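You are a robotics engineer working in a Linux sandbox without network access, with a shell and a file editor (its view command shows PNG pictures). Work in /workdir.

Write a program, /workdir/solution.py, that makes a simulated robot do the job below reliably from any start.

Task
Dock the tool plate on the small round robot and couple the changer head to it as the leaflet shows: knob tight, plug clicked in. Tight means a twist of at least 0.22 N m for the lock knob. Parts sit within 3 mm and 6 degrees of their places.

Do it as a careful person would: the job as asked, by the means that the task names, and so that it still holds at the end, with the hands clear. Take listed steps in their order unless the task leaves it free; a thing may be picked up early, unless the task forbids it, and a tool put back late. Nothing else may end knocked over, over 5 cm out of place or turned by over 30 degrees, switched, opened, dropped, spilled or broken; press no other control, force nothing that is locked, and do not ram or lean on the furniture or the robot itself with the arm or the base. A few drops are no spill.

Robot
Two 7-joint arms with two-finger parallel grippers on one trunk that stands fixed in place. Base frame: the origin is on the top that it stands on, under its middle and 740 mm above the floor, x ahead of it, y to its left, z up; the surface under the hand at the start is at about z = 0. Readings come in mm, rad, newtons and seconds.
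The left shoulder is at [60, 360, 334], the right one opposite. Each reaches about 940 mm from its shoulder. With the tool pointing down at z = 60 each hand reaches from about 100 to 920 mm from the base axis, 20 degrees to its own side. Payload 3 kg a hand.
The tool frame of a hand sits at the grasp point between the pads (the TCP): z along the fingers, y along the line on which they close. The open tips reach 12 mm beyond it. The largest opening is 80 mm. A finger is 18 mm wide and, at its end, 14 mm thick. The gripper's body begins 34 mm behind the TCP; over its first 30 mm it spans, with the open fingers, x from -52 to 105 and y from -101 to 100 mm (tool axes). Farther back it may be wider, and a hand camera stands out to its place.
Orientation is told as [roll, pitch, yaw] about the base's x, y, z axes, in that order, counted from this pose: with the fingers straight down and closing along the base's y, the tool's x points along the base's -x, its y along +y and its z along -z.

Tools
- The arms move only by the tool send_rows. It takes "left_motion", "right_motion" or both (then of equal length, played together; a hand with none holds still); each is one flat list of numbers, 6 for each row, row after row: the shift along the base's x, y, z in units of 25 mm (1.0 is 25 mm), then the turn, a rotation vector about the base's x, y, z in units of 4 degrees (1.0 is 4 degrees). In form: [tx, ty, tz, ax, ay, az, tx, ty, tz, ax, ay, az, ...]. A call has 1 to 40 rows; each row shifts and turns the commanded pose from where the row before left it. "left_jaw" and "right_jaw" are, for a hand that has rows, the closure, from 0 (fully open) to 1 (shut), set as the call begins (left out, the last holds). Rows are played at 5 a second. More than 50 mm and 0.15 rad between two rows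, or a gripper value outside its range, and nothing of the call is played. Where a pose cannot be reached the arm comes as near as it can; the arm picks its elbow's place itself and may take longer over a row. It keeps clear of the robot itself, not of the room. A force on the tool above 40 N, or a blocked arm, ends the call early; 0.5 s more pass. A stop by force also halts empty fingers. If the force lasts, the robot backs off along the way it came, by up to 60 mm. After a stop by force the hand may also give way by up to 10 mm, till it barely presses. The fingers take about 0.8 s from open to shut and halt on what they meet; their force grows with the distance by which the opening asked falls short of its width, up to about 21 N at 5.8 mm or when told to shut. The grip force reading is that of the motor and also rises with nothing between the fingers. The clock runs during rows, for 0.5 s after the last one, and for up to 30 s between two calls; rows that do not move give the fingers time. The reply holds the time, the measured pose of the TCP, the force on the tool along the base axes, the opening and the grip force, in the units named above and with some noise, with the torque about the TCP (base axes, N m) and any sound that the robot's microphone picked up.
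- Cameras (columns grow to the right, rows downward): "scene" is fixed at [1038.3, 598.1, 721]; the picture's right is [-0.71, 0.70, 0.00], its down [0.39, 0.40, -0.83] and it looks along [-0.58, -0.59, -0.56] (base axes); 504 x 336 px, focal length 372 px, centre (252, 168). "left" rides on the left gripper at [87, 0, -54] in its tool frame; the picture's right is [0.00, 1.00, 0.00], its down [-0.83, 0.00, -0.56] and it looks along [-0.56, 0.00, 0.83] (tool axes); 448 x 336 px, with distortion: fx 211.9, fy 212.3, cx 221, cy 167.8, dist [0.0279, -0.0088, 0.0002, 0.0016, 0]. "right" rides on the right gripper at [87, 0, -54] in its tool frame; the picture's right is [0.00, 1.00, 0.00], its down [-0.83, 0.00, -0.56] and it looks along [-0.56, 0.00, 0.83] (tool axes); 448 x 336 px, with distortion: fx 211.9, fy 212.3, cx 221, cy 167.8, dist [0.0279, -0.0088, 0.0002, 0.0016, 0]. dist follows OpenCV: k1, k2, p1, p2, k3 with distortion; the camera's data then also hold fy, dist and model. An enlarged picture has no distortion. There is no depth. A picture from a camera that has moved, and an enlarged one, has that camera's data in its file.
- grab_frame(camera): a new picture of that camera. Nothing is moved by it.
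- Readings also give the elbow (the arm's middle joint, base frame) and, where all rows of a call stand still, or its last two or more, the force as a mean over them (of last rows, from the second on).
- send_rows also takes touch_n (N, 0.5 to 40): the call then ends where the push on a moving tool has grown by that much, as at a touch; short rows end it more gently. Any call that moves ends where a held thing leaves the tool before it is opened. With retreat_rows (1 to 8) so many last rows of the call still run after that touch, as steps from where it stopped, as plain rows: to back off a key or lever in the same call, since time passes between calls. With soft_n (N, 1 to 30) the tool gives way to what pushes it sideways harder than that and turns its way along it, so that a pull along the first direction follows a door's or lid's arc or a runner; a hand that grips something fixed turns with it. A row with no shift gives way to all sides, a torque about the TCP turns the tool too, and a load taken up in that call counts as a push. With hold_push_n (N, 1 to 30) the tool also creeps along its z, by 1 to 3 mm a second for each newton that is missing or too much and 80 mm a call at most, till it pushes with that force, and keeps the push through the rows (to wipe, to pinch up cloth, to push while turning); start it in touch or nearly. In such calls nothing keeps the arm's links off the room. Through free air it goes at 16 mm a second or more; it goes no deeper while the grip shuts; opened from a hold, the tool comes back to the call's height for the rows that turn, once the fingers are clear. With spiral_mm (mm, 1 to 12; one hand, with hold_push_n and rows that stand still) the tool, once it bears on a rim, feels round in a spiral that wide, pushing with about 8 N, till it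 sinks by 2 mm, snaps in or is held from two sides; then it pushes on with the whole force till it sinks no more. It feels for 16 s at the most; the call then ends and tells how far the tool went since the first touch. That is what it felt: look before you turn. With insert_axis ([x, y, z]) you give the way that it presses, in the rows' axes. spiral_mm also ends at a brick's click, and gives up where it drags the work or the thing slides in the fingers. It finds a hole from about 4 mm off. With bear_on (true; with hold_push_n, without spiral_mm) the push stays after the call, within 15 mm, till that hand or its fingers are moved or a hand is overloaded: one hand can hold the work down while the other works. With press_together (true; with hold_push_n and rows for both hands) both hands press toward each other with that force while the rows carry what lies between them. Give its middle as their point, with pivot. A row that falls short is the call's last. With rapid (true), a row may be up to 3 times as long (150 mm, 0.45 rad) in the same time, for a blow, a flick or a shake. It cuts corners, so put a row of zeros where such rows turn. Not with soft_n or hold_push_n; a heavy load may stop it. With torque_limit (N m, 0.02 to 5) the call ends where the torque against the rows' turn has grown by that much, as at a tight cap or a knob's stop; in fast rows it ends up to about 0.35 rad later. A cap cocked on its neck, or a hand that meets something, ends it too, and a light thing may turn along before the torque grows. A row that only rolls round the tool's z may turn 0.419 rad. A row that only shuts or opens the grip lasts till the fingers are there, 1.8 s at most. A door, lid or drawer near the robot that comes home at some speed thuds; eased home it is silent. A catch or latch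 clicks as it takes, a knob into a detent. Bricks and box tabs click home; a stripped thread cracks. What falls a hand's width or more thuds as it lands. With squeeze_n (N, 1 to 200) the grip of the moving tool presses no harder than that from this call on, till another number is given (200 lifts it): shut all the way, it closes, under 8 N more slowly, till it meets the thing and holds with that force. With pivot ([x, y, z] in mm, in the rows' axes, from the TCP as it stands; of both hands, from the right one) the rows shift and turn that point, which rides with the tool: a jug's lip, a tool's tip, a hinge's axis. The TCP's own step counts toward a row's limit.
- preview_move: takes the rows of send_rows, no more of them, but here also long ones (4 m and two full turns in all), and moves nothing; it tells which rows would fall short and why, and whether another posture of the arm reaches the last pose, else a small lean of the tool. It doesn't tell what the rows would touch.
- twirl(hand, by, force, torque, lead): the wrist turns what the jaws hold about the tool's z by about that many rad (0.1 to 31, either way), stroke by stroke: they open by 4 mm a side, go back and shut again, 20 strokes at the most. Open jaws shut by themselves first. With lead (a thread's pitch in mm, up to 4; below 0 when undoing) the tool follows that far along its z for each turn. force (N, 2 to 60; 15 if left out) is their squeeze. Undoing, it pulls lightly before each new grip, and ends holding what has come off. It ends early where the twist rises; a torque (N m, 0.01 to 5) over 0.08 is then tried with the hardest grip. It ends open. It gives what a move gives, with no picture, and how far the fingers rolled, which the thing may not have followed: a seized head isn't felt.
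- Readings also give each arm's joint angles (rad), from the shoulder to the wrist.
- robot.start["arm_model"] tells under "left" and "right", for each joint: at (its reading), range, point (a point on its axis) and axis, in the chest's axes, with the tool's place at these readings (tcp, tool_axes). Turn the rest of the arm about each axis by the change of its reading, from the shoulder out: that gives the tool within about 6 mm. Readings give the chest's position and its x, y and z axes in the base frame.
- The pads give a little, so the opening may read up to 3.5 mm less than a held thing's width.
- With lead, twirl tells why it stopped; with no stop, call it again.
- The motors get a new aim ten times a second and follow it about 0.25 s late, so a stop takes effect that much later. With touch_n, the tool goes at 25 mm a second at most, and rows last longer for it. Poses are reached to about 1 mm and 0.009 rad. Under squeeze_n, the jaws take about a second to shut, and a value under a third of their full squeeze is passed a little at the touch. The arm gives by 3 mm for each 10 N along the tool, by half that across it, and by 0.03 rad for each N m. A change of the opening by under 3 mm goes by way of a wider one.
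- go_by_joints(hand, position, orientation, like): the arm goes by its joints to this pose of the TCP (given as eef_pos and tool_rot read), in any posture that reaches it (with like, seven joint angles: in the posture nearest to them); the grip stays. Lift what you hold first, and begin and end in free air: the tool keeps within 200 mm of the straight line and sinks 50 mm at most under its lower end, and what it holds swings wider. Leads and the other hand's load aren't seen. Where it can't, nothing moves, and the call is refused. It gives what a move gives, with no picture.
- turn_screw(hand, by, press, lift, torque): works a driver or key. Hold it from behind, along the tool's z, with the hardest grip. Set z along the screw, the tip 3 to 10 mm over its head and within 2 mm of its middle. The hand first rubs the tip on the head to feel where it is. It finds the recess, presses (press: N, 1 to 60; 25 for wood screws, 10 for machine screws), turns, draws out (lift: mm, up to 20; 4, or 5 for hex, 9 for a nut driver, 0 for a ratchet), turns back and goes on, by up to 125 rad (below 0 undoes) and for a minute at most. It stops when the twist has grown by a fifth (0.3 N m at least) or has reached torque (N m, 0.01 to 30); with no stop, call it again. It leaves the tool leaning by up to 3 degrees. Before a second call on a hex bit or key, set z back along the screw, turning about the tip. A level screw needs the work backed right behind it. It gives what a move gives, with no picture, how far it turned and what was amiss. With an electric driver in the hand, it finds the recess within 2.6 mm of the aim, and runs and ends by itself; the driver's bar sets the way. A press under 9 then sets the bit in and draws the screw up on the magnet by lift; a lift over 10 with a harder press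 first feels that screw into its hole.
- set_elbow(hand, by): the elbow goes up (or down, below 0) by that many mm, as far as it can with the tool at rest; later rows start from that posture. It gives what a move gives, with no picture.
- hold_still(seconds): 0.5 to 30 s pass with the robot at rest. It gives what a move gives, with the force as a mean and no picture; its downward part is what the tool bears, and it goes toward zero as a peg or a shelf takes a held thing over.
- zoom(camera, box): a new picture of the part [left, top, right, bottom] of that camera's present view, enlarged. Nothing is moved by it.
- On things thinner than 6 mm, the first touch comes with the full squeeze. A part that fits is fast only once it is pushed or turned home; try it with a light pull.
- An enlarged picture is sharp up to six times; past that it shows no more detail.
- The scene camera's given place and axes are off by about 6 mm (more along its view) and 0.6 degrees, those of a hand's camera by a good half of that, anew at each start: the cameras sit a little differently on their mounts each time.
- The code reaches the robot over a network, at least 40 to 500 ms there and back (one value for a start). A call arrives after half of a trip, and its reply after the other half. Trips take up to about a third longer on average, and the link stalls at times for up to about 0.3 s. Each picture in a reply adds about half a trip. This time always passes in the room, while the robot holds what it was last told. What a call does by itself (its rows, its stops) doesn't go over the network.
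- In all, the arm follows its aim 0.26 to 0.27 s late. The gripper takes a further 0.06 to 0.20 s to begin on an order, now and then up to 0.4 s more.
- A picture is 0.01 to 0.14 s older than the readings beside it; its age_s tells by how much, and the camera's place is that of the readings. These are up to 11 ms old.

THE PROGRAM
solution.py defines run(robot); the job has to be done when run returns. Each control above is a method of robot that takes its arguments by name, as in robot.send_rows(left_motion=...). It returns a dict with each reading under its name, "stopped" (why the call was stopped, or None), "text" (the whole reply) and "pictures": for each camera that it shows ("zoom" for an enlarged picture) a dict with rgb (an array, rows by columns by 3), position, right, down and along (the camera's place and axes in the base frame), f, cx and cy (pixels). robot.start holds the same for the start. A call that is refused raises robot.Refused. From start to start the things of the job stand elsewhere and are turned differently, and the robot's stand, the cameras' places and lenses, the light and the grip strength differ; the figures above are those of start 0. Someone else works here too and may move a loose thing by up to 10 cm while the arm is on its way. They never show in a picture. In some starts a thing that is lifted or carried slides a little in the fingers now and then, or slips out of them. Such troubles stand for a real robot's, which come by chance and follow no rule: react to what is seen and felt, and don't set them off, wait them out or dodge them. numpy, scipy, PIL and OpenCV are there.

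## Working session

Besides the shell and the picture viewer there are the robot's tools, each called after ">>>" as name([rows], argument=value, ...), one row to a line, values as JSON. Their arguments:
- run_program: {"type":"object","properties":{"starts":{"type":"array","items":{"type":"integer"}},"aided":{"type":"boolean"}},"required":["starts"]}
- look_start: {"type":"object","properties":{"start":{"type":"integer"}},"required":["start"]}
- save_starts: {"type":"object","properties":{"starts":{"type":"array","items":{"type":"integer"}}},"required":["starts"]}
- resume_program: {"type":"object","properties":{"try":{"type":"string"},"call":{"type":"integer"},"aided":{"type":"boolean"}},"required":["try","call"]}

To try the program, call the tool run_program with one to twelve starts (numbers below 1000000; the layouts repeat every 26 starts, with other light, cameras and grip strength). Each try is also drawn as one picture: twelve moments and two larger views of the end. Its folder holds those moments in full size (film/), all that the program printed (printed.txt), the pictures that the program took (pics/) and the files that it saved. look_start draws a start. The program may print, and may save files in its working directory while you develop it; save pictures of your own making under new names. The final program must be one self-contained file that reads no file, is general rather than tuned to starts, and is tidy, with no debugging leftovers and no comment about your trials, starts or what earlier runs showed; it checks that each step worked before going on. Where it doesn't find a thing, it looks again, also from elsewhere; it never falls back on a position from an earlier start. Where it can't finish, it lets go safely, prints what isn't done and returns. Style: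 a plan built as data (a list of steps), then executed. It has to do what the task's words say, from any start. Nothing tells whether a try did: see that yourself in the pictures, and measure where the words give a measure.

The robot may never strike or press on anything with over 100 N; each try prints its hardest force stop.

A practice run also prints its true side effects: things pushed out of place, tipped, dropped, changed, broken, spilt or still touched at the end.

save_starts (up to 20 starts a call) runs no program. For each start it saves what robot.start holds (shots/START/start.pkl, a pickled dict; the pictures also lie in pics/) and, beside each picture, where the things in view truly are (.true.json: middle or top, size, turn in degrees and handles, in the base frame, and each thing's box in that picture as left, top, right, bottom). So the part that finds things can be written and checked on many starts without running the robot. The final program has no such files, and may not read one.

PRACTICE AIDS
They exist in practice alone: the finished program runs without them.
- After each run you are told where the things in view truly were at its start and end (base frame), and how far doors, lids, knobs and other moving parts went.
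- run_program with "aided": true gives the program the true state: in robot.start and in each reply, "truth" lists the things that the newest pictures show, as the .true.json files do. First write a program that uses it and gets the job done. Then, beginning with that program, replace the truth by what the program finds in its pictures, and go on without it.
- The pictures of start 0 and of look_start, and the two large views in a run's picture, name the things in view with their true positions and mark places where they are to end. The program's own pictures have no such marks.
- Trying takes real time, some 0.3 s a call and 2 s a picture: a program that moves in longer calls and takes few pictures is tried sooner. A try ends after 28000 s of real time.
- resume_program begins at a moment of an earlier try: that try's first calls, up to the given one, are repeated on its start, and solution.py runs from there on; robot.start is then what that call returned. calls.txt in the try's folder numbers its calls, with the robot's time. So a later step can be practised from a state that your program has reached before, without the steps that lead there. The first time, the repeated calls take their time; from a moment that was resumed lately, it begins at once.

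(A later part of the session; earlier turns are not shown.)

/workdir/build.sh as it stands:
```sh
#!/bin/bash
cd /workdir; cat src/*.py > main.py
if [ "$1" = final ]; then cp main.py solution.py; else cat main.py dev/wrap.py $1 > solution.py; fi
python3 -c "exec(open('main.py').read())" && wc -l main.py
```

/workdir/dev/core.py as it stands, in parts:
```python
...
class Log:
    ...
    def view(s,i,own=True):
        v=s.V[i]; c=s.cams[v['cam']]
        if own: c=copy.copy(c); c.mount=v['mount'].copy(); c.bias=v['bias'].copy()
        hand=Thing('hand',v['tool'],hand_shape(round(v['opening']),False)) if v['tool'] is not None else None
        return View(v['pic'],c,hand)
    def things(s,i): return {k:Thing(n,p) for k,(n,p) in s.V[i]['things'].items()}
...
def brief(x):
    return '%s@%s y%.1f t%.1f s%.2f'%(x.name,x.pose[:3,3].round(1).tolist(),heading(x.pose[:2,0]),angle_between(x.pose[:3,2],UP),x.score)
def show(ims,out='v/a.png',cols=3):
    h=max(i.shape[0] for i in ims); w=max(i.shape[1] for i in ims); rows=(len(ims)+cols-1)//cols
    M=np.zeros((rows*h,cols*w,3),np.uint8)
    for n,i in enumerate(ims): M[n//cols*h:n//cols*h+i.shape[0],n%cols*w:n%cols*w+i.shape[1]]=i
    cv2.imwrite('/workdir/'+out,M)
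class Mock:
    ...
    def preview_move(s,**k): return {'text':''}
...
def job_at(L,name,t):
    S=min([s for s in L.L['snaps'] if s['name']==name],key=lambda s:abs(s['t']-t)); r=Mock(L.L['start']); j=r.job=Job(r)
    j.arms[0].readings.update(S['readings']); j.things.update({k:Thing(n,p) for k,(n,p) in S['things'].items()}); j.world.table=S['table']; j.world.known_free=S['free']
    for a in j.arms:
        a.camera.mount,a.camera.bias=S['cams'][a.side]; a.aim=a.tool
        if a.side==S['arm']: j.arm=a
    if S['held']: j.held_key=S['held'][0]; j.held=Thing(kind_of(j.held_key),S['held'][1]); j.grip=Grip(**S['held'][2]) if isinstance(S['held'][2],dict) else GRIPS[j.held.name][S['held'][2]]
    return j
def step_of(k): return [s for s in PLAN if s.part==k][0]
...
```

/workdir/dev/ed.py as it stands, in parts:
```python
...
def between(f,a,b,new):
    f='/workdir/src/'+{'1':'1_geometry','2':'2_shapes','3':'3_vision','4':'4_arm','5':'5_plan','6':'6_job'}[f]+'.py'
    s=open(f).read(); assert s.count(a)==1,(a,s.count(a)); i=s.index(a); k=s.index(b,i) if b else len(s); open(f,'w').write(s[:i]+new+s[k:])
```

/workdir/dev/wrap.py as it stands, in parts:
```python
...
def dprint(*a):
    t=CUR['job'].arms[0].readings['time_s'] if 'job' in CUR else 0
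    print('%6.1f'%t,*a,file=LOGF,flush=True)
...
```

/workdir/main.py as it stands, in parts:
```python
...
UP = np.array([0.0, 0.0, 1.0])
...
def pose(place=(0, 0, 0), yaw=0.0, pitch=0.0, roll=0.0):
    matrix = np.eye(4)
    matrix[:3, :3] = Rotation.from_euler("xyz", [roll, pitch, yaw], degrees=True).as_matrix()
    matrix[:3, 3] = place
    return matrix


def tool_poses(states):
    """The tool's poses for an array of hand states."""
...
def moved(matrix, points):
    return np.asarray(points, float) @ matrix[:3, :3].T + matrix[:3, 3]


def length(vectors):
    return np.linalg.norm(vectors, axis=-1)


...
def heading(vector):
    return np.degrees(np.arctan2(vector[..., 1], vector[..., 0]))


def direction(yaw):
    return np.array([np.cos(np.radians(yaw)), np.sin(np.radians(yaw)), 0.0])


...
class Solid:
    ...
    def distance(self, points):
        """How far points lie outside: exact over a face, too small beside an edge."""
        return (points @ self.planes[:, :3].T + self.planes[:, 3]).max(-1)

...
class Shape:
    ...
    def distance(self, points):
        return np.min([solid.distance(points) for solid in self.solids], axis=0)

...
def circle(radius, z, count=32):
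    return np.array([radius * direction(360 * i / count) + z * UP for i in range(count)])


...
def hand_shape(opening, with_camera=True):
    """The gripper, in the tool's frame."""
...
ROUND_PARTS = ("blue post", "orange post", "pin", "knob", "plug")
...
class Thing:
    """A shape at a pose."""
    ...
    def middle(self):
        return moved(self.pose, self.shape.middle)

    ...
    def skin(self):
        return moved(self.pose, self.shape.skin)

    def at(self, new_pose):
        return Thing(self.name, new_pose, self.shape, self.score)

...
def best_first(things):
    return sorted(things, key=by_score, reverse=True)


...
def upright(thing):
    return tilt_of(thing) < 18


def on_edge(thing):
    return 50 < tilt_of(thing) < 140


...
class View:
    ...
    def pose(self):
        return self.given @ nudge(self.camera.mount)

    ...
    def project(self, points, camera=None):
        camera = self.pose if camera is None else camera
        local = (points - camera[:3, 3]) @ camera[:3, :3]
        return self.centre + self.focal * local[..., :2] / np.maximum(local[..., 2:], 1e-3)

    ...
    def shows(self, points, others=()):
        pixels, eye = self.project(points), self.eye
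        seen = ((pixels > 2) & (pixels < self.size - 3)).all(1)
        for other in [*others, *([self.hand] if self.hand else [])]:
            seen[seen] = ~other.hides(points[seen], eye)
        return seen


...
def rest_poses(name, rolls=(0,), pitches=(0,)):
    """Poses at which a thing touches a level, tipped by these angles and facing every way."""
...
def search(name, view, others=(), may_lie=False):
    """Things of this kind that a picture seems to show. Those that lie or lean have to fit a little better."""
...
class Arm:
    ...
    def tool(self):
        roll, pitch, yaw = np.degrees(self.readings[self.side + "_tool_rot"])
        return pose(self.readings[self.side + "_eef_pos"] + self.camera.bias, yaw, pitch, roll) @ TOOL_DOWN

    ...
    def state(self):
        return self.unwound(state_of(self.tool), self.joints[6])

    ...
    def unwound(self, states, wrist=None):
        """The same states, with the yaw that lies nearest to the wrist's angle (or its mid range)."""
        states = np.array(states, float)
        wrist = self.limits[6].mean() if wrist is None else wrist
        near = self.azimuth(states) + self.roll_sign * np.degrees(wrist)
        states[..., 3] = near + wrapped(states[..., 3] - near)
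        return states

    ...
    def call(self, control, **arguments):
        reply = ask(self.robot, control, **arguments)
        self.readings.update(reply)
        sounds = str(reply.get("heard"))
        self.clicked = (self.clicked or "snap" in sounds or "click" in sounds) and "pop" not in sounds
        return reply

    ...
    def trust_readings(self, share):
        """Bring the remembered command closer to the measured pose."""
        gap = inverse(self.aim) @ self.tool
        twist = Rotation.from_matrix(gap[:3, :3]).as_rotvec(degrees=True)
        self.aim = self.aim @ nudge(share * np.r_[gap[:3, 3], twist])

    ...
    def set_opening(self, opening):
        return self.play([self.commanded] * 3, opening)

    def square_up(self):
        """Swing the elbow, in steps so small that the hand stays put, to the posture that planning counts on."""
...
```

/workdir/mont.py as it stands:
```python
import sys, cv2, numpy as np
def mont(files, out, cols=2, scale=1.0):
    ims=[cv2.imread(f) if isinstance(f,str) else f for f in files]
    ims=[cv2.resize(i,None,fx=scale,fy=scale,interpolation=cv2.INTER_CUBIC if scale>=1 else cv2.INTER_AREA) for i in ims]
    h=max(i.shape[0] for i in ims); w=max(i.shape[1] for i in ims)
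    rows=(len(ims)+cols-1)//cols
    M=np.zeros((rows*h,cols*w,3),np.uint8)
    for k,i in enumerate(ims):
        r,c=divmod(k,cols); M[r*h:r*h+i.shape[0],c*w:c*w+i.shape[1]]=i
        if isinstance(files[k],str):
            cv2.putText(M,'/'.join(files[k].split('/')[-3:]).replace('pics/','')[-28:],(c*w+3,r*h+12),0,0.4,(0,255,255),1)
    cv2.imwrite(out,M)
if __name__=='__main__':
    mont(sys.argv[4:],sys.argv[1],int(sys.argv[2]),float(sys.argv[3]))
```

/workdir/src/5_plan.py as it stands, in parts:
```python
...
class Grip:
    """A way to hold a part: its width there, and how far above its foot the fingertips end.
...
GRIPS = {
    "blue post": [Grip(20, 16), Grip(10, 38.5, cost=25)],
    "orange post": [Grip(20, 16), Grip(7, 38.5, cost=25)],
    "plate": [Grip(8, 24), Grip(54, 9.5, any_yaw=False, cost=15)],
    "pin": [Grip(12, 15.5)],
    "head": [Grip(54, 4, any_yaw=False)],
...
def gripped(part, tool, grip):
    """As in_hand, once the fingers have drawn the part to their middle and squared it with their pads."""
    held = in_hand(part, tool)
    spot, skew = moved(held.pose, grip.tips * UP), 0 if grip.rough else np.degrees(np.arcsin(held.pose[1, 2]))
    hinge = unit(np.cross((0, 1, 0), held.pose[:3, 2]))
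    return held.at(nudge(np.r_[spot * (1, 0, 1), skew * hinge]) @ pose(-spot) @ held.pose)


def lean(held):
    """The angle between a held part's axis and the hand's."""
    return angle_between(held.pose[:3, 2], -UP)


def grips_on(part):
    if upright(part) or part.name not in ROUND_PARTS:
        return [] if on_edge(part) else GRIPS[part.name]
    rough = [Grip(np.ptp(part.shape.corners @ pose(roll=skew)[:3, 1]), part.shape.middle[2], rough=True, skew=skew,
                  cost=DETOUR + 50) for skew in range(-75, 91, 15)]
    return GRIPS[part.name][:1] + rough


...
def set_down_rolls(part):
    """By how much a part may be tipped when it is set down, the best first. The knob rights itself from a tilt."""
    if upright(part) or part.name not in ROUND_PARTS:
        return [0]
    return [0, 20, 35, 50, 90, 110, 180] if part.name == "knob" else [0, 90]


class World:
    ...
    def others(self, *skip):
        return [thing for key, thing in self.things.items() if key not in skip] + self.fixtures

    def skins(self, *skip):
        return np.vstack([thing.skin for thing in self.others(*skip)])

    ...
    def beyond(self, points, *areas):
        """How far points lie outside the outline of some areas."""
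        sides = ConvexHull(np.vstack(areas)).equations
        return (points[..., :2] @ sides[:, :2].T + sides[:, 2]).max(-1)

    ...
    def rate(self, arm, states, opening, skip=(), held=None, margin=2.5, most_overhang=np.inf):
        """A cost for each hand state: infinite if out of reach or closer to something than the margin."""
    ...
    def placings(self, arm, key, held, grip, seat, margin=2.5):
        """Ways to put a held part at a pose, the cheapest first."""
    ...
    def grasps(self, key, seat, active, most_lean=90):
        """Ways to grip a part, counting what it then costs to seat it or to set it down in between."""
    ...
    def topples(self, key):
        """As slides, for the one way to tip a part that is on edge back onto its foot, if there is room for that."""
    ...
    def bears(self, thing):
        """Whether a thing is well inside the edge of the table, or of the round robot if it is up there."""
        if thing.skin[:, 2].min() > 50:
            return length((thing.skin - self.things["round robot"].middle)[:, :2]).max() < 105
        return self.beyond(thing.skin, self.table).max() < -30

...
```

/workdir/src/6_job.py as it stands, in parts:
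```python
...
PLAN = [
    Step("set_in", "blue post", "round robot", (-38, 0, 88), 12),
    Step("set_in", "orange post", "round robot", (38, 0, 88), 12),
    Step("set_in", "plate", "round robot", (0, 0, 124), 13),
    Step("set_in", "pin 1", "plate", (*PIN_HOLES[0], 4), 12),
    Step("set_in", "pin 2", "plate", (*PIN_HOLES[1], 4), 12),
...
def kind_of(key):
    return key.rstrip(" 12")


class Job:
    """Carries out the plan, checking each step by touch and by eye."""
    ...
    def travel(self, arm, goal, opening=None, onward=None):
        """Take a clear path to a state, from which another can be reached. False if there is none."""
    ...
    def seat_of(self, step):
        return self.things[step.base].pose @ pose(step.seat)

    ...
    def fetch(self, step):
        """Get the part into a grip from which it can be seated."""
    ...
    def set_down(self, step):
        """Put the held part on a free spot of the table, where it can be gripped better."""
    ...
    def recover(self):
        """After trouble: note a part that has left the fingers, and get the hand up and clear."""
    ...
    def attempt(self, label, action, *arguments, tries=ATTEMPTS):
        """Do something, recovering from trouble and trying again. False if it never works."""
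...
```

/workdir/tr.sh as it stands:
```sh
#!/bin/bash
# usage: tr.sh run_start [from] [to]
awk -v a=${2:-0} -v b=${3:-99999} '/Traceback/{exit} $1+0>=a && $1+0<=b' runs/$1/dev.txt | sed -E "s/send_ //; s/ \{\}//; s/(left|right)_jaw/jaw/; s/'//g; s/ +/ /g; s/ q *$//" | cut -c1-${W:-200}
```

```bash
cd /workdir; cat runs/027_start161/printed.txt | head -40; W=150 ./tr.sh 027_start161 | grep -v -E "^\S+ rows" | head -90
```

```text
TEST knob
knob: no good grip on the knob
knob: no good grip on the knob
knob: no good grip on the knob
knob: the knob has left the fingers
knob: no good grip on the knob
knob: no good grip on the knob
knob: no good grip on the knob
knob: no good grip on the knob
knob: no good grip on the knob
knob: no good grip on the knob
knob: the knob has left the fingers
knob: no good grip on the knob
fetch 0 False 2969 s
cpu 1627 s 338 MB
 0.0 prepare
 0.0 find_work
 0.0 pic 0 scene
 0.0 pic 1 left
 0.0 pic 2 right
 0.0 => find_work drum@[399.4, -79.1, 0.0] y0.0 t0.0 s0.81 cpu 4.4
 0.0 survey 2.842170943040401e-14
 0.0 park right 35
 0.0 r 6 [643.3, -356.4, 330.2] [0.2, 0.0, 0.1] F [-0.4, -1.0, 0.6] w 80.1
 8.7 l 10 {jaw: 0.0} [519.3, -22.8, 370.5] [-0.1, -12.2, -20.0] F [-0.7, -0.4, 1.2] w 80.2
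 12.6 pic 3 left
 12.6 pic 4 left
 12.6 survey -89.99999999999997
 12.6 park left 35
 12.6 l 6 [608.4, 161.1, 471.7] [0.1, 0.0, -20.2] F [-0.2, -0.5, -1.2] w 80.2
 17.1 r 10 {jaw: 0.0} [397.9, -354.0, 403.4] [0.1, 11.9, -69.9] F [0.3, 0.2, -0.9] w 80.1
 20.4 pic 5 right
 20.4 pic 6 right
 20.4 survey -179.99999999999997
 20.4 r 30 {jaw: 0.0} [358.0, -112.1, 404.2] [-0.3, 0.1, 124.6] F [0.4, 0.4, 0.3] w 80.1 q [0.8, -0.5, -0.1, 2.4, -0.1, 1.3, -1.4] 
 29.0 go_by r 0 {hand: right, position: [358.86609945855656, -111.30913844312475, 404.0198467020841], orientation: [-0.0015006177854677283, 0.00059845
 30.4 r 10 {jaw: 0.0} [289.2, -79.0, 373.0] [-0.3, -12.0, 179.9] F [0.1, -0.1, -0.3] w 80.1
 33.3 pic 7 right
 33.3 pic 8 right
 33.3 survey -270.0
 33.3 r 12 {jaw: 0.0} [399.4, 30.3, 372.5] [0.2, -12.1, 89.7] F [0.2, -0.5, 0.8] w 80.1 q [0.7, -0.2, 0.1, 2.2, 0.2, 1.0, -0.9] 
 37.9 pic 9 right
 37.9 pic 10 right
 37.9 note_leaflet 
 37.9 => note_leaflet leaflet@[576.9, -340.8, 0.0] y-178.9 t0.0 s0.47 cpu 12.4
 37.9 calibrate right
 37.9 r 3 {jaw: 0.0} [401.1, -98.6, 322.5] [0.1, 0.0, 90.1] F [-0.1, -1.0, -0.7] w 80.1
 53.1 pic 11 right
 53.1 r 9 {jaw: 0.0} [368.7, -69.5, 187.2] [0.1, 0.0, 155.3] F [-0.5, -0.3, -0.3] w 80.1
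 56.7 pic 12 right
 56.7 r 6 {jaw: 0.0} [387.7, -60.7, 241.3] [0.1, 5.1, 114.7] F [0.3, -0.6, -0.4] w 80.1
 59.6 pic 13 right
 59.6 r 12 {jaw: 0.0} [438.9, -65.2, 184.4] [-0.3, 4.9, 25.0] F [0.0, 0.1, -0.3] w 80.1 q [0.6, 0.1, 0.0, 2.4, 0.0, 0.8, 0.2] 
 63.7 pic 14 right
 63.7 r 13 {jaw: 0.0} [406.9, -98.7, 246.7] [0.2, 0.0, -65.1] F [-0.1, -1.7, 0.2] w 80.1 q [0.6, -0.2, 0.1, 2.6, 0.0, 0.8, 1.8] 
 68.3 pic 15 right
 68.3 => calibrate round robot@[400.0, -79.9, 0.0] y-179.9 t0.0 s0.97 mount [-1.34 2.4 1.18 -0.43 0.39 0.07] bias [0. 0. 0.] cpu 2.3
 68.3 calibrate left
 68.3 park right 35
 68.3 r 8 [630.7, -257.8, 473.1] [-0.2, 0.0, -79.7] F [0.3, -0.2, -0.6] w 80.1
 73.0 l 10 {jaw: 0.0} [401.5, -6.1, 316.1] [0.1, -15.0, -89.8] F [0.0, -0.5, -0.5] w 80.2
 76.9 pic 16 left
 76.9 l 16 {jaw: 0.0} [434.1, -67.7, 185.2] [0.0, 0.1, 25.2] F [-0.4, 0.3, 0.6] w 80.2 q [0.4, 0.3, 0.5, 2.1, -0.2, 0.8, 1.4] 
 82.0 pic 17 left
 82.0 l 6 {jaw: 0.0} [424.9, -85.9, 210.6] [-0.1, 2.4, -16.8] F [-0.1, 0.9, 0.9] w 80.2
 85.0 go_by l 0 {hand: left, position: [424.80197746266333, -85.78848612449573, 211.36124220921383], orientation: [-0.0005991131547887218, 0.041021180
 86.6 go_by l 0 {hand: left, position: [424.80197746266333, -85.78848612449573, 211.36124220921383], orientation: [-0.0005991131547887218, 0.041021180
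 88.1 l 7 {jaw: 0.0} [413.5, -104.9, 241.7] [-0.1, 5.0, -65.1] F [-1.0, 0.6, -0.3] w 80.2
 90.5 pic 18 left
 90.5 l 19 {jaw: 0.0} [365.0, -65.1, 183.0] [0.2, 5.1, 154.8] F [0.9, -0.5, 0.8] w 80.2 q [0.6, 0.1, 0.4, 2.4, -0.2, 0.6, -2.5] 
 96.0 pic 19 left
 96.0 l 6 {jaw: 0.0} [396.1, -69.4, 241.0] [-0.2, 0.1, 115.0] F [0.9, -0.8, 0.0] w 80.2
 98.9 pic 20 left
 98.9 => calibrate round robot@[400.0, -79.9, 0.0] y-179.9 t0.0 s0.97 mount [-2.4 -1.7 1.38 0.17 0.17 0.04] bias [-0.73 -0.3 0. ] cpu 3.2
 98.9 note_leaflet leaflet@[576.9, -340.8, 0.0] y-178.9 t0.0 s0.47
 98.9 => note_leaflet leaflet@[579.4, -345.4, 0.0] y-178.7 t0.0 s0.69 cpu 0.1
 98.9 => prepare holder@[670.9, -60.1, -0.0] y-0.1 t0.0 s0.92; plate@[271.5, 152.9, 0.0] y113.3 t0.0 s0.78; head@[115.7, -114.3, -0.0] y-97.4 t0.0 s0.
 98.9 fetch knob
 98.9 find knob
 98.9 approach 55
 98.9 l 30 {jaw: 0.31} [427.7, 140.4, 70.1] [-0.1, 0.1, -60.0] F [0.1, -0.5, 0.8] w 55.1 q [0.3, 0.2, 0.2, 2.6, -0.2, 0.3, -0.4] 
 135.4 => approach left c97 [425.0, 142.0, 15.0, -60.0, 0.0] w35 dFalse cpu 0.4
 135.4 pick knob left c97 [425.0, 142.0, 15.0, -60.0, 0.0] w35 dFalse
 135.4 look_again knob
 135.4 pic 21 left
 135.4 => look_again knob@[425.0, 141.3, 0.0] y0.0 t0.0 s0.81 cpu 0.4
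 135.4 l 1 [427.2, 142.0, 61.8] [-0.1, 0.0, -60.0] F [0.3, 0.2, -0.1] w 55.1
 137.3 l 1 [426.1, 141.5, 61.9] [-0.1, -0.1, -60.1] F [-0.4, 0.5, 0.5] w 55.1
 138.3 l 10 {touch_n: 6} [425.5, 141.6, 15.3] [0.3, 0.0, -60.0] F [1.0, -0.6, -0.5] w 55.1
 141.1 look_again knob
 141.1 pic 22 left
 141.1 => look_again knob@[424.9, 141.2, 0.0] y0.0 t0.0 s0.70 cpu 0.3
 141.1 l 1 [425.5, 141.8, 15.4] [0.4, 0.0, -60.0] F [1.5, -0.9, 0.3] w 55.1
 142.8 l 3 {jaw: 1.0} [425.4, 142.6, 15.5] [0.1, 0.0, -60.0] F [0.7, 1.0, -0.1] w 35.2
 144.2 l 3 [427.4, 142.4, 69.9] [0.1, 0.0, -60.0] F [-0.3, 0.0, -0.1] w 35.2
 145.6 set_down knob
 145.6 approach 30
 145.6 l 13 [603.2, 126.3, 46.5] [0.1, 0.0, -60.1] F [0.4, 0.1, -0.4] w 35.2 q [0.2, 0.6, 0.2, 2.0, -0.2, 0.5, -0.5] 
 178.8 => approach left c0 [605.0, 126.0, 15.0, -60.0, -0.0] wNone dTrue cpu 0.7
 178.8 look_in_hand
 178.8 pic 23 left
 178.8 => look_in_hand knob@[-1.1, 1.1, 15.9] y180.0 t179.9 s0.74 lean 0.1 cpu 2.0
 178.8 l 17 {touch_n: 3} [605.2, 126.5, 15.4] [0.1, 0.0, -60.1] F [0.3, -0.2, 0.1] w 35.2 q [0.2, 0.7, 0.2, 2.0, -0.2, 0.5, -0.5] TOUCH 
 185.4 let_go 
 185.4 l 3 {jaw: 0.41} [605.2, 126.5, 16.5] [0.1, 0.0, -60.1] F [0.5, 0.3, 0.5] w 47.2
```

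```bash
cd /workdir; cat > dev/a60.py <<'E'
exec(open('/workdir/dev/core.py').read())
L=Log('027_start161'); j=job_at(L,'fetch',98.9); st=step_of('knob'); w=j.world
print({k:brief(t) for k,t in j.things.items()})
seat=j.seat_of(st); print(seat.round(1))
for c in j.grasps(st,w)[:4]: print(c.arm.side,round(c.cost),c.state.round(),c.direct)
c=j.grasps(st,w)[0]
held=gripped(j.things['knob'],tool_poses(c.state)[0],c.grip); print(lean(held))
for arm in j.arms:
    P=w.placings(arm,'knob',held,c.grip,seat); print(arm.side,[(round(p.cost),p.state.round().tolist()) for p in P[:3]])
E
python3 dev/a60.py; grep -h "knob" runs/0*_start{5,31,57,83,109,135}/printed.txt 2>/dev/null | head
```

```text
{'round robot': 'round robot@[400.0, -79.9, 0.0] y-179.9 t0.0 s0.00', 'leaflet': 'leaflet@[579.4, -345.4, 0.0] y-178.7 t0.0 s0.00', 'holder': 'holder@[670.9, -60.1, -0.0] y-0.1 t0.0 s0.00', 'plate': 'plate@[271.5, 152.9, 0.0] y113.3 t0.0 s0.00', 'head': 'head@[115.7, -114.3, -0.0] y-97.4 t0.0 s0.00', 'knob': 'knob@[424.9, 141.9, 0.0] y0.0 t0.0 s0.00', 'plug': 'plug@[683.9, -142.8, -0.0] y0.0 t0.0 s0.00', 'blue post': 'blue post@[479.9, 115.7, -0.0] y0.0 t0.0 s0.00', 'orange post': 'orange post@[819.9, -84.0, 0.0] y0.0 t0.0 s0.00', 'pin 1': 'pin@[527.5, 217.4, -0.0] y0.0 t0.0 s0.00', 'pin 2': 'pin@[573.5, -220.8, 0.0] y0.0 t0.0 s0.00'}
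[[-1.000e-01  1.000e+00  0.000e+00  1.157e+02]
 [-1.000e+00 -1.000e-01  0.000e+00 -1.143e+02]
 [ 0.000e+00  0.000e+00  1.000e+00  2.600e+01]
 [ 0.000e+00  0.000e+00  0.000e+00  1.000e+00]]
left 97 [425. 142.  15. -60.   0.] False
left 97 [425. 142.  15. -75.   0.] False
left 99 [425. 142.  16. -75.  -5.] False
left 100 [425. 142.  16. -60.  -5.] False
0.0
left []
right []
knob: done
Not done: pin 1, pin 2, head, knob, plug
knob: done
knob: tightened with 0.35 N m
knob: done
knob: the knob bore 0.14 N m, and its top is 0.3 mm above its place
knob: tightened with 0.35 N m
knob: done
```

```bash
cd /workdir; for s in 156 159 160; do echo == $s; cat runs/027_start$s/printed.txt | cut -c1-170 | head -24; done; W=170 ./tr.sh 027_start156 | grep -E "inspect|push_clear|TROUBLE|FORCED" | tail -12;  W=170 ./tr.sh 027_start159 | grep -E "inspect|push_clear|TROUBLE|FORCED|look_in_hand " | tail -16
```

```text
== 156
TEST plate
fetch 0 True 18 s
 dropped [([527.0, 61.0, 17.0], 122), ([527.0, 61.0, 17.0], 122)]
plate: the plate is out of reach
plate: the plate is out of reach
plate: the plate is out of reach
plate: the plate is not to be seen
plate: the plate is out of reach
plate: the plate is out of reach
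plate: the plate is not to be seen
fetch 1 False 436 s
cpu 239 s 278 MB
== 159
TEST head
blue post: the blue post has left the fingers
pin 1: the pin 1 has left the fingers
fetch 0 True 12 s
 dropped [([702.0, -170.0, 13.0], 180), ([702.0, -170.0, 13.0], 180)]
head: the head is not to be seen
fetch 1 True 403 s
 dropped [([294.0, -119.0, 13.0], 180), ([294.0, -119.0, 13.0], 180)]
fetch 2 True 35 s
 dropped [([295.0, 39.0, 13.0], 180), ([295.0, 39.0, 13.0], 180)]
fetch 3 True 33 s
 dropped [([402.0, 29.0, 27.0], 90), ([402.0, 29.0, 27.0], 90)]
head: the head is out of reach
head: the head is out of reach
head: the head is not to be seen
head: the head is out of reach
head: the head is out of reach
head: the head is not to be seen
fetch 4 False 534 s
cpu 678 s 359 MB
== 160
TEST head
blue post: the blue post has left the fingers
blue post: the blue post has left the fingers
blue post: the blue post lies the other way round
blue post: the blue post is not where it was
fetch 0 True 15 s
 dropped [([524.0, -127.0, 27.0], 90), ([524.0, -127.0, 27.0], 90)]
head: the head is not to be seen
head: the head is not to be seen
head: the head is not to be seen
fetch 1 False 422 s
cpu 317 s 314 MB
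 485.4 push_clear plate
 485.4 TROUBLE push_clear the plate is out of reach
 485.4 TROUBLE fetch the plate is out of reach
 489.7 inspect plate plate@[504.6, 53.9, 31.8] y-72.1 t122.0 s0.59
 497.4 => inspect plate@[504.7, 53.9, 31.8] y-72.7 t122.0 s0.58 cpu 2.6
 497.4 push_clear plate
 497.4 TROUBLE push_clear the plate is out of reach
 497.4 TROUBLE fetch the plate is out of reach
 501.9 inspect plate plate@[504.6, 53.9, 31.8] y-72.2 t122.0 s0.45
 509.1 => inspect NOT THERE cpu 2.7
 668.2 TROUBLE find the plate is not to be seen
 668.2 TROUBLE fetch the plate is not to be seen
1204.7 TROUBLE find the head is not to be seen
1204.7 TROUBLE fetch the head is not to be seen
1210.9 inspect head head@[399.6, 40.4, 26.7] y25.2 t90.0 s0.47
1233.0 => inspect head@[397.8, 41.4, 26.7] y28.8 t90.0 s0.69 cpu 10.6
1233.0 push_clear head
1233.0 TROUBLE push_clear the head is out of reach
1233.0 TROUBLE fetch the head is out of reach
1248.9 inspect head head@[397.4, 41.6, 26.7] y28.6 t90.0 s0.55
1261.9 => inspect head@[397.7, 41.4, 26.7] y28.8 t90.0 s0.54 cpu 7.6
1261.9 push_clear head
1261.9 TROUBLE push_clear the head is out of reach
1261.9 TROUBLE fetch the head is out of reach
1275.5 inspect head head@[397.6, 41.4, 26.7] y28.6 t90.0 s0.39
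1286.6 => inspect NOT THERE cpu 7.4
1481.0 TROUBLE find the head is not to be seen
1481.0 TROUBLE fetch the head is not to be seen
```

```bash
cd /workdir; cat > dev/a61.py <<'E'
exec(open('/workdir/dev/core.py').read())
for run,key,t in (('027_start156','plate',497.4),('027_start159','head',1233)):
    L=Log(run); j=job_at(L,'push_clear',t); st=step_of(key); w=j.world; part=j.things[key]
    print({k:t.middle.round()[:2].tolist() for k,t in j.things.items()})
    print(brief(part),part.middle.round(),part.pose[:3,2].round(2))
    forward, foot = direction(heading(-part.pose[:3, 2])), part.skin[:, 2].min()
    runs = (part.skin - part.middle) @ forward
    place = part.middle + (runs.max() + part.shape.size[1] / 2) * forward
    there = part.at(pose((*place[:2], foot), heading(part.pose[:3, 0])))
    print(forward.round(2),there.middle.round(),{t.name:round(there.distance(t.skin).min()) for t in w.others(key)},w.bears(there))
    print(list(w.topples(key)))
E
python3 dev/a61.py
```

```text
{'round robot': [400.0, -80.0], 'leaflet': [736.0, -382.0], 'holder': [670.0, -61.0], 'head': [157.0, -74.0], 'knob': [576.0, 35.0], 'plug': [619.0, 139.0], 'blue post': [438.0, -81.0], 'orange post': [362.0, -81.0], 'pin 1': [480.0, -268.0], 'pin 2': [819.0, -93.0], 'plate': [527.0, 61.0]}
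plate@[504.7, 53.9, 31.8] y-72.7 t122.0 s0.00 [527.  61.  18.] [ 0.81  0.25 -0.53]
[-0.95 -0.3   0.  ] [466.  42.  27.] {'round robot': -6, 'leaflet': 309, 'holder': 81, 'head': 218, 'knob': 59, 'plug': 140, 'blue post': 72, 'orange post': 98, 'pin': 290, 'mast': 353, 'arm base': 400} True
[]
{'round robot': [500.0, -80.0], 'leaflet': [741.0, -387.0], 'holder': [770.0, -59.0], 'plate': [501.0, -80.0], 'knob': [673.0, -208.0], 'plug': [620.0, 123.0], 'orange post': [462.0, -80.0], 'pin 2': [481.0, -96.0], 'blue post': [538.0, -80.0], 'pin 1': [521.0, -94.0], 'head': [402.0, 29.0]}
head@[397.8, 41.4, 26.7] y28.8 t90.0 s0.00 [402.  29.  27.] [ 0.48 -0.88  0.  ]
[-0.48  0.88  0.  ] [380.  62.  13.] {'round robot': 30, 'leaflet': 374, 'holder': 196, 'plate': 112, 'knob': 334, 'plug': 146, 'orange post': 127, 'pin': 172, 'blue post': 164, 'mast': 201, 'arm base': 320} True
[(array([-0.48142071,  0.87648965,  0.        ]), [(0, np.float64(44.00000000000006))])]
```

```bash
cd /workdir; for d in runs/0{12,13,14,15,16,17,18,19,20,21,22,23,24}_start*; do s=$(grep -h "left the fingers" $d/printed.txt 2>/dev/null | cut -d: -f1 | tr '\n' ',' ); [ -n "$s" ] && echo "$(basename $d) $s $(grep -c 'The job is done' $d/printed.txt)"; done; ls -d runs/0{12,13,14,15,16,17,18,19,20,21,22,23,24}_start* 2>/dev/null | wc -l
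```

```text
013_start1 plate, 1
013_start11 pin 1,head, 1
013_start16 head, 1
013_start2 plate,plate,pin 1, 1
013_start7 blue post, 0
014_start30 head, 1
014_start31 head, 1
014_start36 plate, 0
014_start40 blue post, 1
014_start43 plug, 0
014_start44 plate, 1
015_start36 head, 1
015_start40 head,head, 1
015_start58 orange post, 0
015_start60 plate,knob,plug, 1
015_start64 plate,plate, 1
016_start53 plate, 1
016_start57 plug, 1
016_start66 orange post, 1
017_start67 head, 1
017_start69 plate,plate, 1
017_start81 blue post,pin 1, 1
017_start84 head, 1
017_start86 head, 1
022_start67 orange post,plate, 1
022_start69 orange post,head, 1
024_start112 pin 1, 1
101
```

```bash
cd /workdir; cp -r src src_027; W=170 ./tr.sh 027_start160 | awk '/FORCED/{f=1} f' | grep -E "inspect|pic|FORCED|TROUBLE" | head -40
```

```text
 620.3 FORCED DROP head [ 477. -136. 210. -76. -0.]
 623.2 pic 81 scene
 623.2 pic 82 right
 628.1 pic 83 right
 628.1 pic 84 right
 645.1 pic 85 right
 645.1 pic 86 right
 671.7 pic 87 left
 671.7 pic 88 left
 678.4 pic 89 right
 678.4 pic 90 right
 688.4 pic 91 right
 688.4 pic 92 right
 701.0 pic 93 right
 701.0 pic 94 right
 720.1 pic 95 left
 720.1 pic 96 left
 722.5 pic 97 left
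 722.5 pic 98 left
 725.5 pic 99 left
 725.5 pic 100 left
 735.0 pic 101 left
 735.0 pic 102 left
 741.3 pic 103 right
 741.3 pic 104 right
 744.0 pic 105 right
 744.0 pic 106 right
 752.5 pic 107 left
 752.5 pic 108 left
 757.4 pic 109 left
 757.4 pic 110 left
 764.9 pic 111 left
 764.9 pic 112 left
 768.0 pic 113 right
 768.0 pic 114 right
 771.0 pic 115 right
 771.0 pic 116 right
 774.3 pic 117 right
 774.3 pic 118 right
 792.2 pic 119 right
```

```bash
cd /workdir; cat > dev/a62.py <<'E'
exec(open('/workdir/dev/core.py').read())
L=Log('027_start160'); P=np.array([524,-127,27.]); ims=[]
for i in range(83,112):
    v=L.view(i); T=L.things(i); T.pop('head',None); oth=list(T.values())
    if v.shows(P[None],oth)[0]:
        F=best_first(search('head',v,oth,True)); print(i,[brief(f) for f in F[:3]])
        c=v.project(P); im=cv2.resize(v.rgb[...,::-1].astype(np.uint8),None,fx=1,fy=1); cv2.circle(im,tuple(int(x) for x in c),3,(0,255,255)); ims.append(im)
show(ims[:6])
E
python3 dev/a62.py
```

```text
83 ['head@[414.2, -106.0, 100.0] y53.6 t0.0 s0.17', 'head@[378.3, -105.8, 100.0] y99.4 t0.0 s0.17', 'head@[387.8, -89.3, 140.0] y89.1 t0.0 s0.12']
84 []
85 ['head@[417.3, -152.5, 203.1] y-27.9 t44.0 s0.05']
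90 ['head@[396.7, -74.9, 140.0] y90.2 t0.0 s0.15', 'head@[464.7, -163.2, 140.0] y-9.1 t0.0 s0.15', 'head@[461.9, -170.8, 143.5] y-13.7 t20.8 s0.06']
91 ['head@[441.5, -158.6, 140.0] y7.1 t0.0 s0.15', 'head@[434.5, -144.4, 140.0] y19.4 t0.0 s0.14', 'head@[443.4, -150.3, 162.3] y0.3 t34.3 s0.06']
101 []
104 []
```

View /workdir/v/a.png

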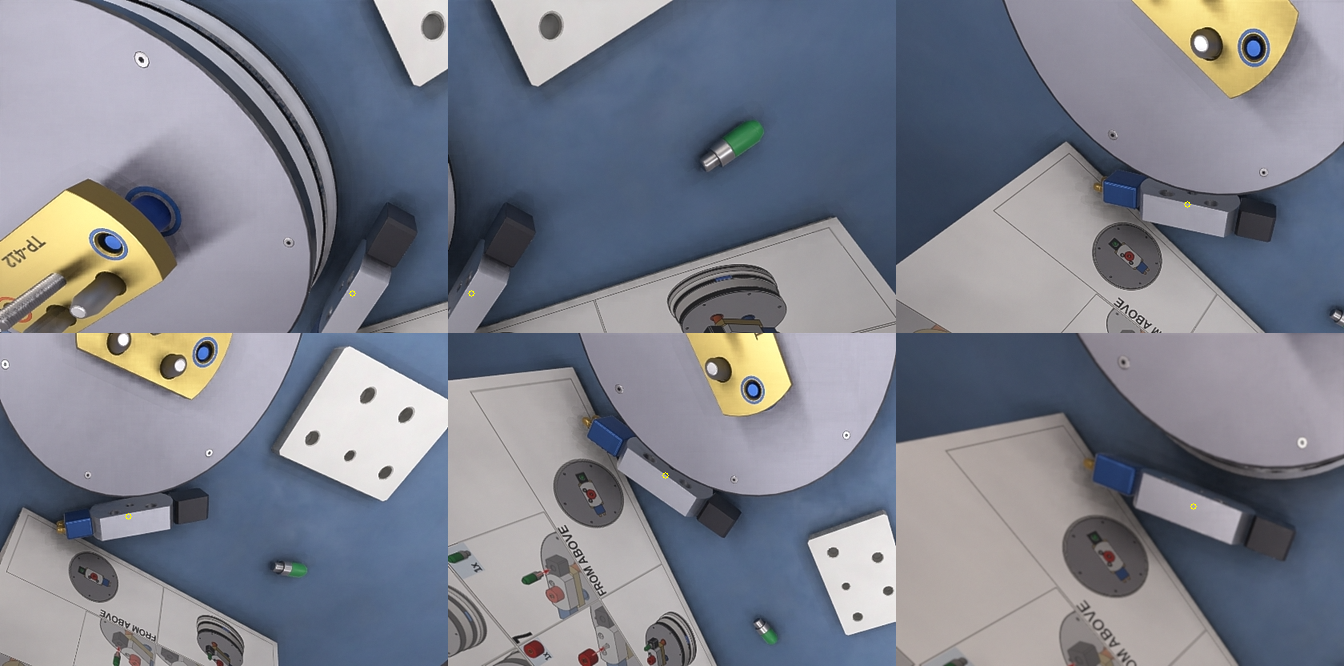

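```bash
cd /workdir; cat > dev/e61.py <<'E'
exec(open('/workdir/dev/ed.py').read())
between('5','def grips_on(part):','    rough = [Grip(','''def grips_on(part):
    """A flat part on edge can be gripped by its stud alone. A round one that lies may also be gripped roughly."""
    if upright(part) or part.name not in ROUND_PARTS:
        return [grip for grip in GRIPS[part.name] if grip.any_yaw or not on_edge(part)]
''')
between('5','def set_down_rolls(part):','class World:','''def set_down_rolls(part):
    """By how much a part may be tipped when it is set down, the best first. Squat parts right themselves from a tilt."""
    squat = {"knob": [0, 20, 35, 50, 90, 110, 180], "plate": [0, 25, -25, 48, -48], "head": [0]}
    return [0] if upright(part) else squat.get(part.name, [0, 90])


''')
E
cat dev/ed.py; python3 dev/e61.py; sed -n '/^def grips_on/,/^def grasp_states/p' src/5_plan.py; sed -n '/^def set_down_rolls/,/^class World/p' src/5_plan.py
cat > dev/a63.py <<'E'
exec(open('/workdir/dev/core.py').read())
L=Log('027_start156'); j=job_at(L,'push_clear',497.4); st=step_of('plate'); w=j.world; part=j.things['plate']
for name,P in (('as is',part.pose),('open 122',pose((0,150,0))@part.pose),('open 90',pose((520,210,0))@rest_poses('plate',[90])[3]),('open -90',pose((520,210,0))@rest_poses('plate',[-90])[13]),('open -122',pose((520,210,0))@rest_poses('plate',[-122])[20])):
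    j.things['plate']=part.at(P); t0=time.time(); G=j.grasps(st,w); print(name,len(G),[(c.arm.side,round(c.cost),c.state.round().tolist(),c.direct) for c in G[:2]],'%.1f'%(time.time()-t0))
    if G:
        c=G[0]; j.arm=c.arm; j.grip=c.grip; j.held_key='plate'; j.held=gripped(j.things['plate'],tool_poses(c.state)[0],c.grip); print('  lean',lean(j.held))
        j.put_at=lambda place:print('  put',brief(j.held.at(place)),w.placings(j.arm,'plate',j.held,j.grip,place,.3)[0].state.round()) or True
        t0=time.time()
        try: j.set_down(st)
        except Trouble as t: print(t)
        print('  %.1f'%(time.time()-t0)); j.held=j.held_key=None
E
python3 dev/a63.py
```

```text
def sub(f,a,b,n=1):
    f='/workdir/src/'+{'1':'1_geometry','2':'2_shapes','3':'3_vision','4':'4_arm','5':'5_plan','6':'6_job'}[f]+'.py' if len(f)==1 else f
    s=open(f).read(); assert s.count(a)>=1,(f,a); assert n==0 or s.count(a)==1,('many',f,a); open(f,'w').write(s.replace(a,b))

def between(f,a,b,new):
    f='/workdir/src/'+{'1':'1_geometry','2':'2_shapes','3':'3_vision','4':'4_arm','5':'5_plan','6':'6_job'}[f]+'.py'
    s=open(f).read(); assert s.count(a)==1,(a,s.count(a)); i=s.index(a); k=s.index(b,i) if b else len(s); open(f,'w').write(s[:i]+new+s[k:])
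def grips_on(part):
    """A flat part on edge can be gripped by its stud alone. A round one that lies may also be gripped roughly."""
    if upright(part) or part.name not in ROUND_PARTS:
        return [grip for grip in GRIPS[part.name] if grip.any_yaw or not on_edge(part)]
    rough = [Grip(np.ptp(part.shape.corners @ pose(roll=skew)[:3, 1]), part.shape.middle[2], rough=True, skew=skew,
                  cost=DETOUR + 50) for skew in range(-75, 91, 15)]
    return GRIPS[part.name][:1] + rough


def grasp_states(part, grip, pitches):
def set_down_rolls(part):
    """By how much a part may be tipped when it is set down, the best first. Squat parts right themselves from a tilt."""
    squat = {"knob": [0, 20, 35, 50, 90, 110, 180], "plate": [0, 25, -25, 48, -48], "head": [0]}
    return [0] if upright(part) else squat.get(part.name, [0, 90])


class World:
as is 2 [('left', 113, [532.0, 62.0, 17.0, 17.0, 36.0], False), ('right', 127, [532.0, 62.0, 17.0, 17.0, 36.0], False)] 0.2
  lean 86.0
  put plate@[475.4, 199.8, 19.9] y60.0 t48.0 s0.00 [ 456.  211.   43. -210.  -38.]
  1.3
open 122 1 [('left', 111, [532.0, 212.0, 17.0, 17.0, 36.0], False)] 0.1
  lean 86.0
  put plate@[475.4, 199.8, 19.9] y60.0 t48.0 s0.00 [ 456.  211.   43. -210.  -38.]
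  1.3
open 90 11 [('left', 27, [542.0, 180.0, 27.0, -234.0, -25.0], np.True_), ('right', 41, [542.0, 180.0, 27.0, 126.0, -25.0], np.True_)] 0.3
  lean 64.99999999999999
  put plate@[475.4, 199.8, 0.0] y0.0 t0.0 s0.00 [475. 200.  37.  90.  65.]
  0.7
open -90 14 [('left', 14, [504.0, 175.0, 27.0, -114.0, 36.0], np.True_), ('left', 18, [504.0, 175.0, 27.0, -114.0, 43.0], np.True_)] 0.5
  lean 53.99999999999999
  put plate@[475.4, 199.8, 11.3] y60.0 t25.0 s0.00 [ 461.  208.   46. -210.  -29.]
  0.8
open -122 2 [('left', 114, [545.0, 196.0, 17.0, -30.0, 36.0], False), ('right', 137, [545.0, 196.0, 17.0, -30.0, 36.0], False)] 0.1
  lean 86.0
  put plate@[475.4, 199.8, 19.9] y60.0 t48.0 s0.00 [ 456.  211.   43. -210.  -38.]
  1.3
```

```bash
cd /workdir; cat > dev/edge.py <<'E'

# ======================= DEV: lay a flat part on its side, then fetch it
def _run(spy):
    seed=int(abs(spy.start['left_eef_pos'][0])*1000+abs(spy.start['right_eef_pos'][1])*10+spy.start['pictures']['scene']['rgb'].sum()%997); rng=np.random.default_rng(seed)
    key=['plate','head'][seed%2]; step=[s for s in PLAN if s.part==key][0]; print('TEST',key)
    job=Job(spy)
    def truth():
        return [(x['centre'],x['tilt']) for x in job.scene.robot.zoom(camera='scene',box=[0,0,504,336])['truth']+job.scene.robot.zoom(camera=job.arm.side,box=[2,2,446,334])['truth'] if kind_of(key) in x['name']][:1]
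    try:
        job.attempt('survey',job.prepare,tries=3)
        if key=='plate':
            for s in PLAN[:2]: job.attempt(s.part,getattr(job,s.action),s)
        else:
            job.things['spare']=job.things.pop('plate'); job.things['plate']=Thing('plate',job.seat_of(PLAN[2]))
        for n in range(4):
            t0=job.arm.readings['time_s']
            ok=job.attempt(key,lambda:job.held or job.fetch(step),tries=6); print('fetch',n,ok,'%.0f s'%(job.arm.readings['time_s']-t0))
            if not ok or n==3: break
            def drop():
                arm=job.arm
                if lean(job.held)>20: job.set_down(step); job.fetch(step); arm=job.arm
                for _ in range(300):
                    c=job.centre+rng.uniform(190,300)*direction(rng.uniform(0,360))
                    if job.world.beyond(c,job.world.table)>-200 or length(job.world.skins(key)[:,:2]-c[:2]).min()<95: continue
                    goal=arm.unwound([*c[:2],170,rng.uniform(0,360),0])
                    if not np.isfinite(job.world.rate(arm,goal[None],arm.opening,[key],job.held,5,10)[0]) or not job.travel(arm,goal): continue
                    ax=(arm.tool@job.held.pose)[:3,0]*(1,1,0); ang=rng.choice([-1,1])*rng.uniform(66,80); T=arm.tool.copy(); T[:3,:3]=Rotation.from_rotvec(ax*ang,degrees=True).as_matrix()@T[:3,:3]
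                    low=min(moved(T,hand_shape(round(job.grip.width+26)).corners)[:,2].min(),moved(T,job.held.skin)[:,2].min(),moved(T,[(0,0,-150),(0,0,-260)])[:,2].min()-65)-8
                    if job.world.beyond(moved(T,(0,0,-330)),job.world.table)>0 or length(job.world.skins(key)[:,None]-moved(T,[(0,0,-80),(0,0,-200),(0,0,-330)])+low*UP).min()<110: continue
                    rows=np.array([[0,0,0,*(ax*ang/40)]]*10+[[0,0,-low/25/8,0,0,0]]*8); m=arm.side+'_motion'
                    if 'fall short' in spy.preview_move(**{m:rows.ravel().tolist()})['text']: continue
                    dprint('FORCED DROP',key,arm.state.round(),ang,low)
                    r=arm.call('send_rows',**{m:rows.ravel().tolist()}); arm.call('send_rows',**{m:[0]*18,arm.side+'_jaw':1-(job.grip.width+26)/80})
                    back=-T[:3,2]*(1,1,0)*40/25/4
                    arm.call('send_rows',**{m:np.r_[[[*back,0,0,0]]*4,-rows[::-1]].ravel().tolist()}); arm.trust_readings(1.0); arm.set_opening(0); arm.square_up(); job.recover(); job.last_seen[key]=c; return
                print('no drop place')
            try: drop()
            except Trouble as t: print('drop:',t); job.recover()
            print(' dropped',truth())
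        if job.held and key=='plate': print('seated',job.attempt(key,getattr(job,step.action),step))
    finally:
        job.attempt("hands clear", job.stand_back, tries=2)
E
./build.sh dev/edge.py
```

```text
2162 main.py
```

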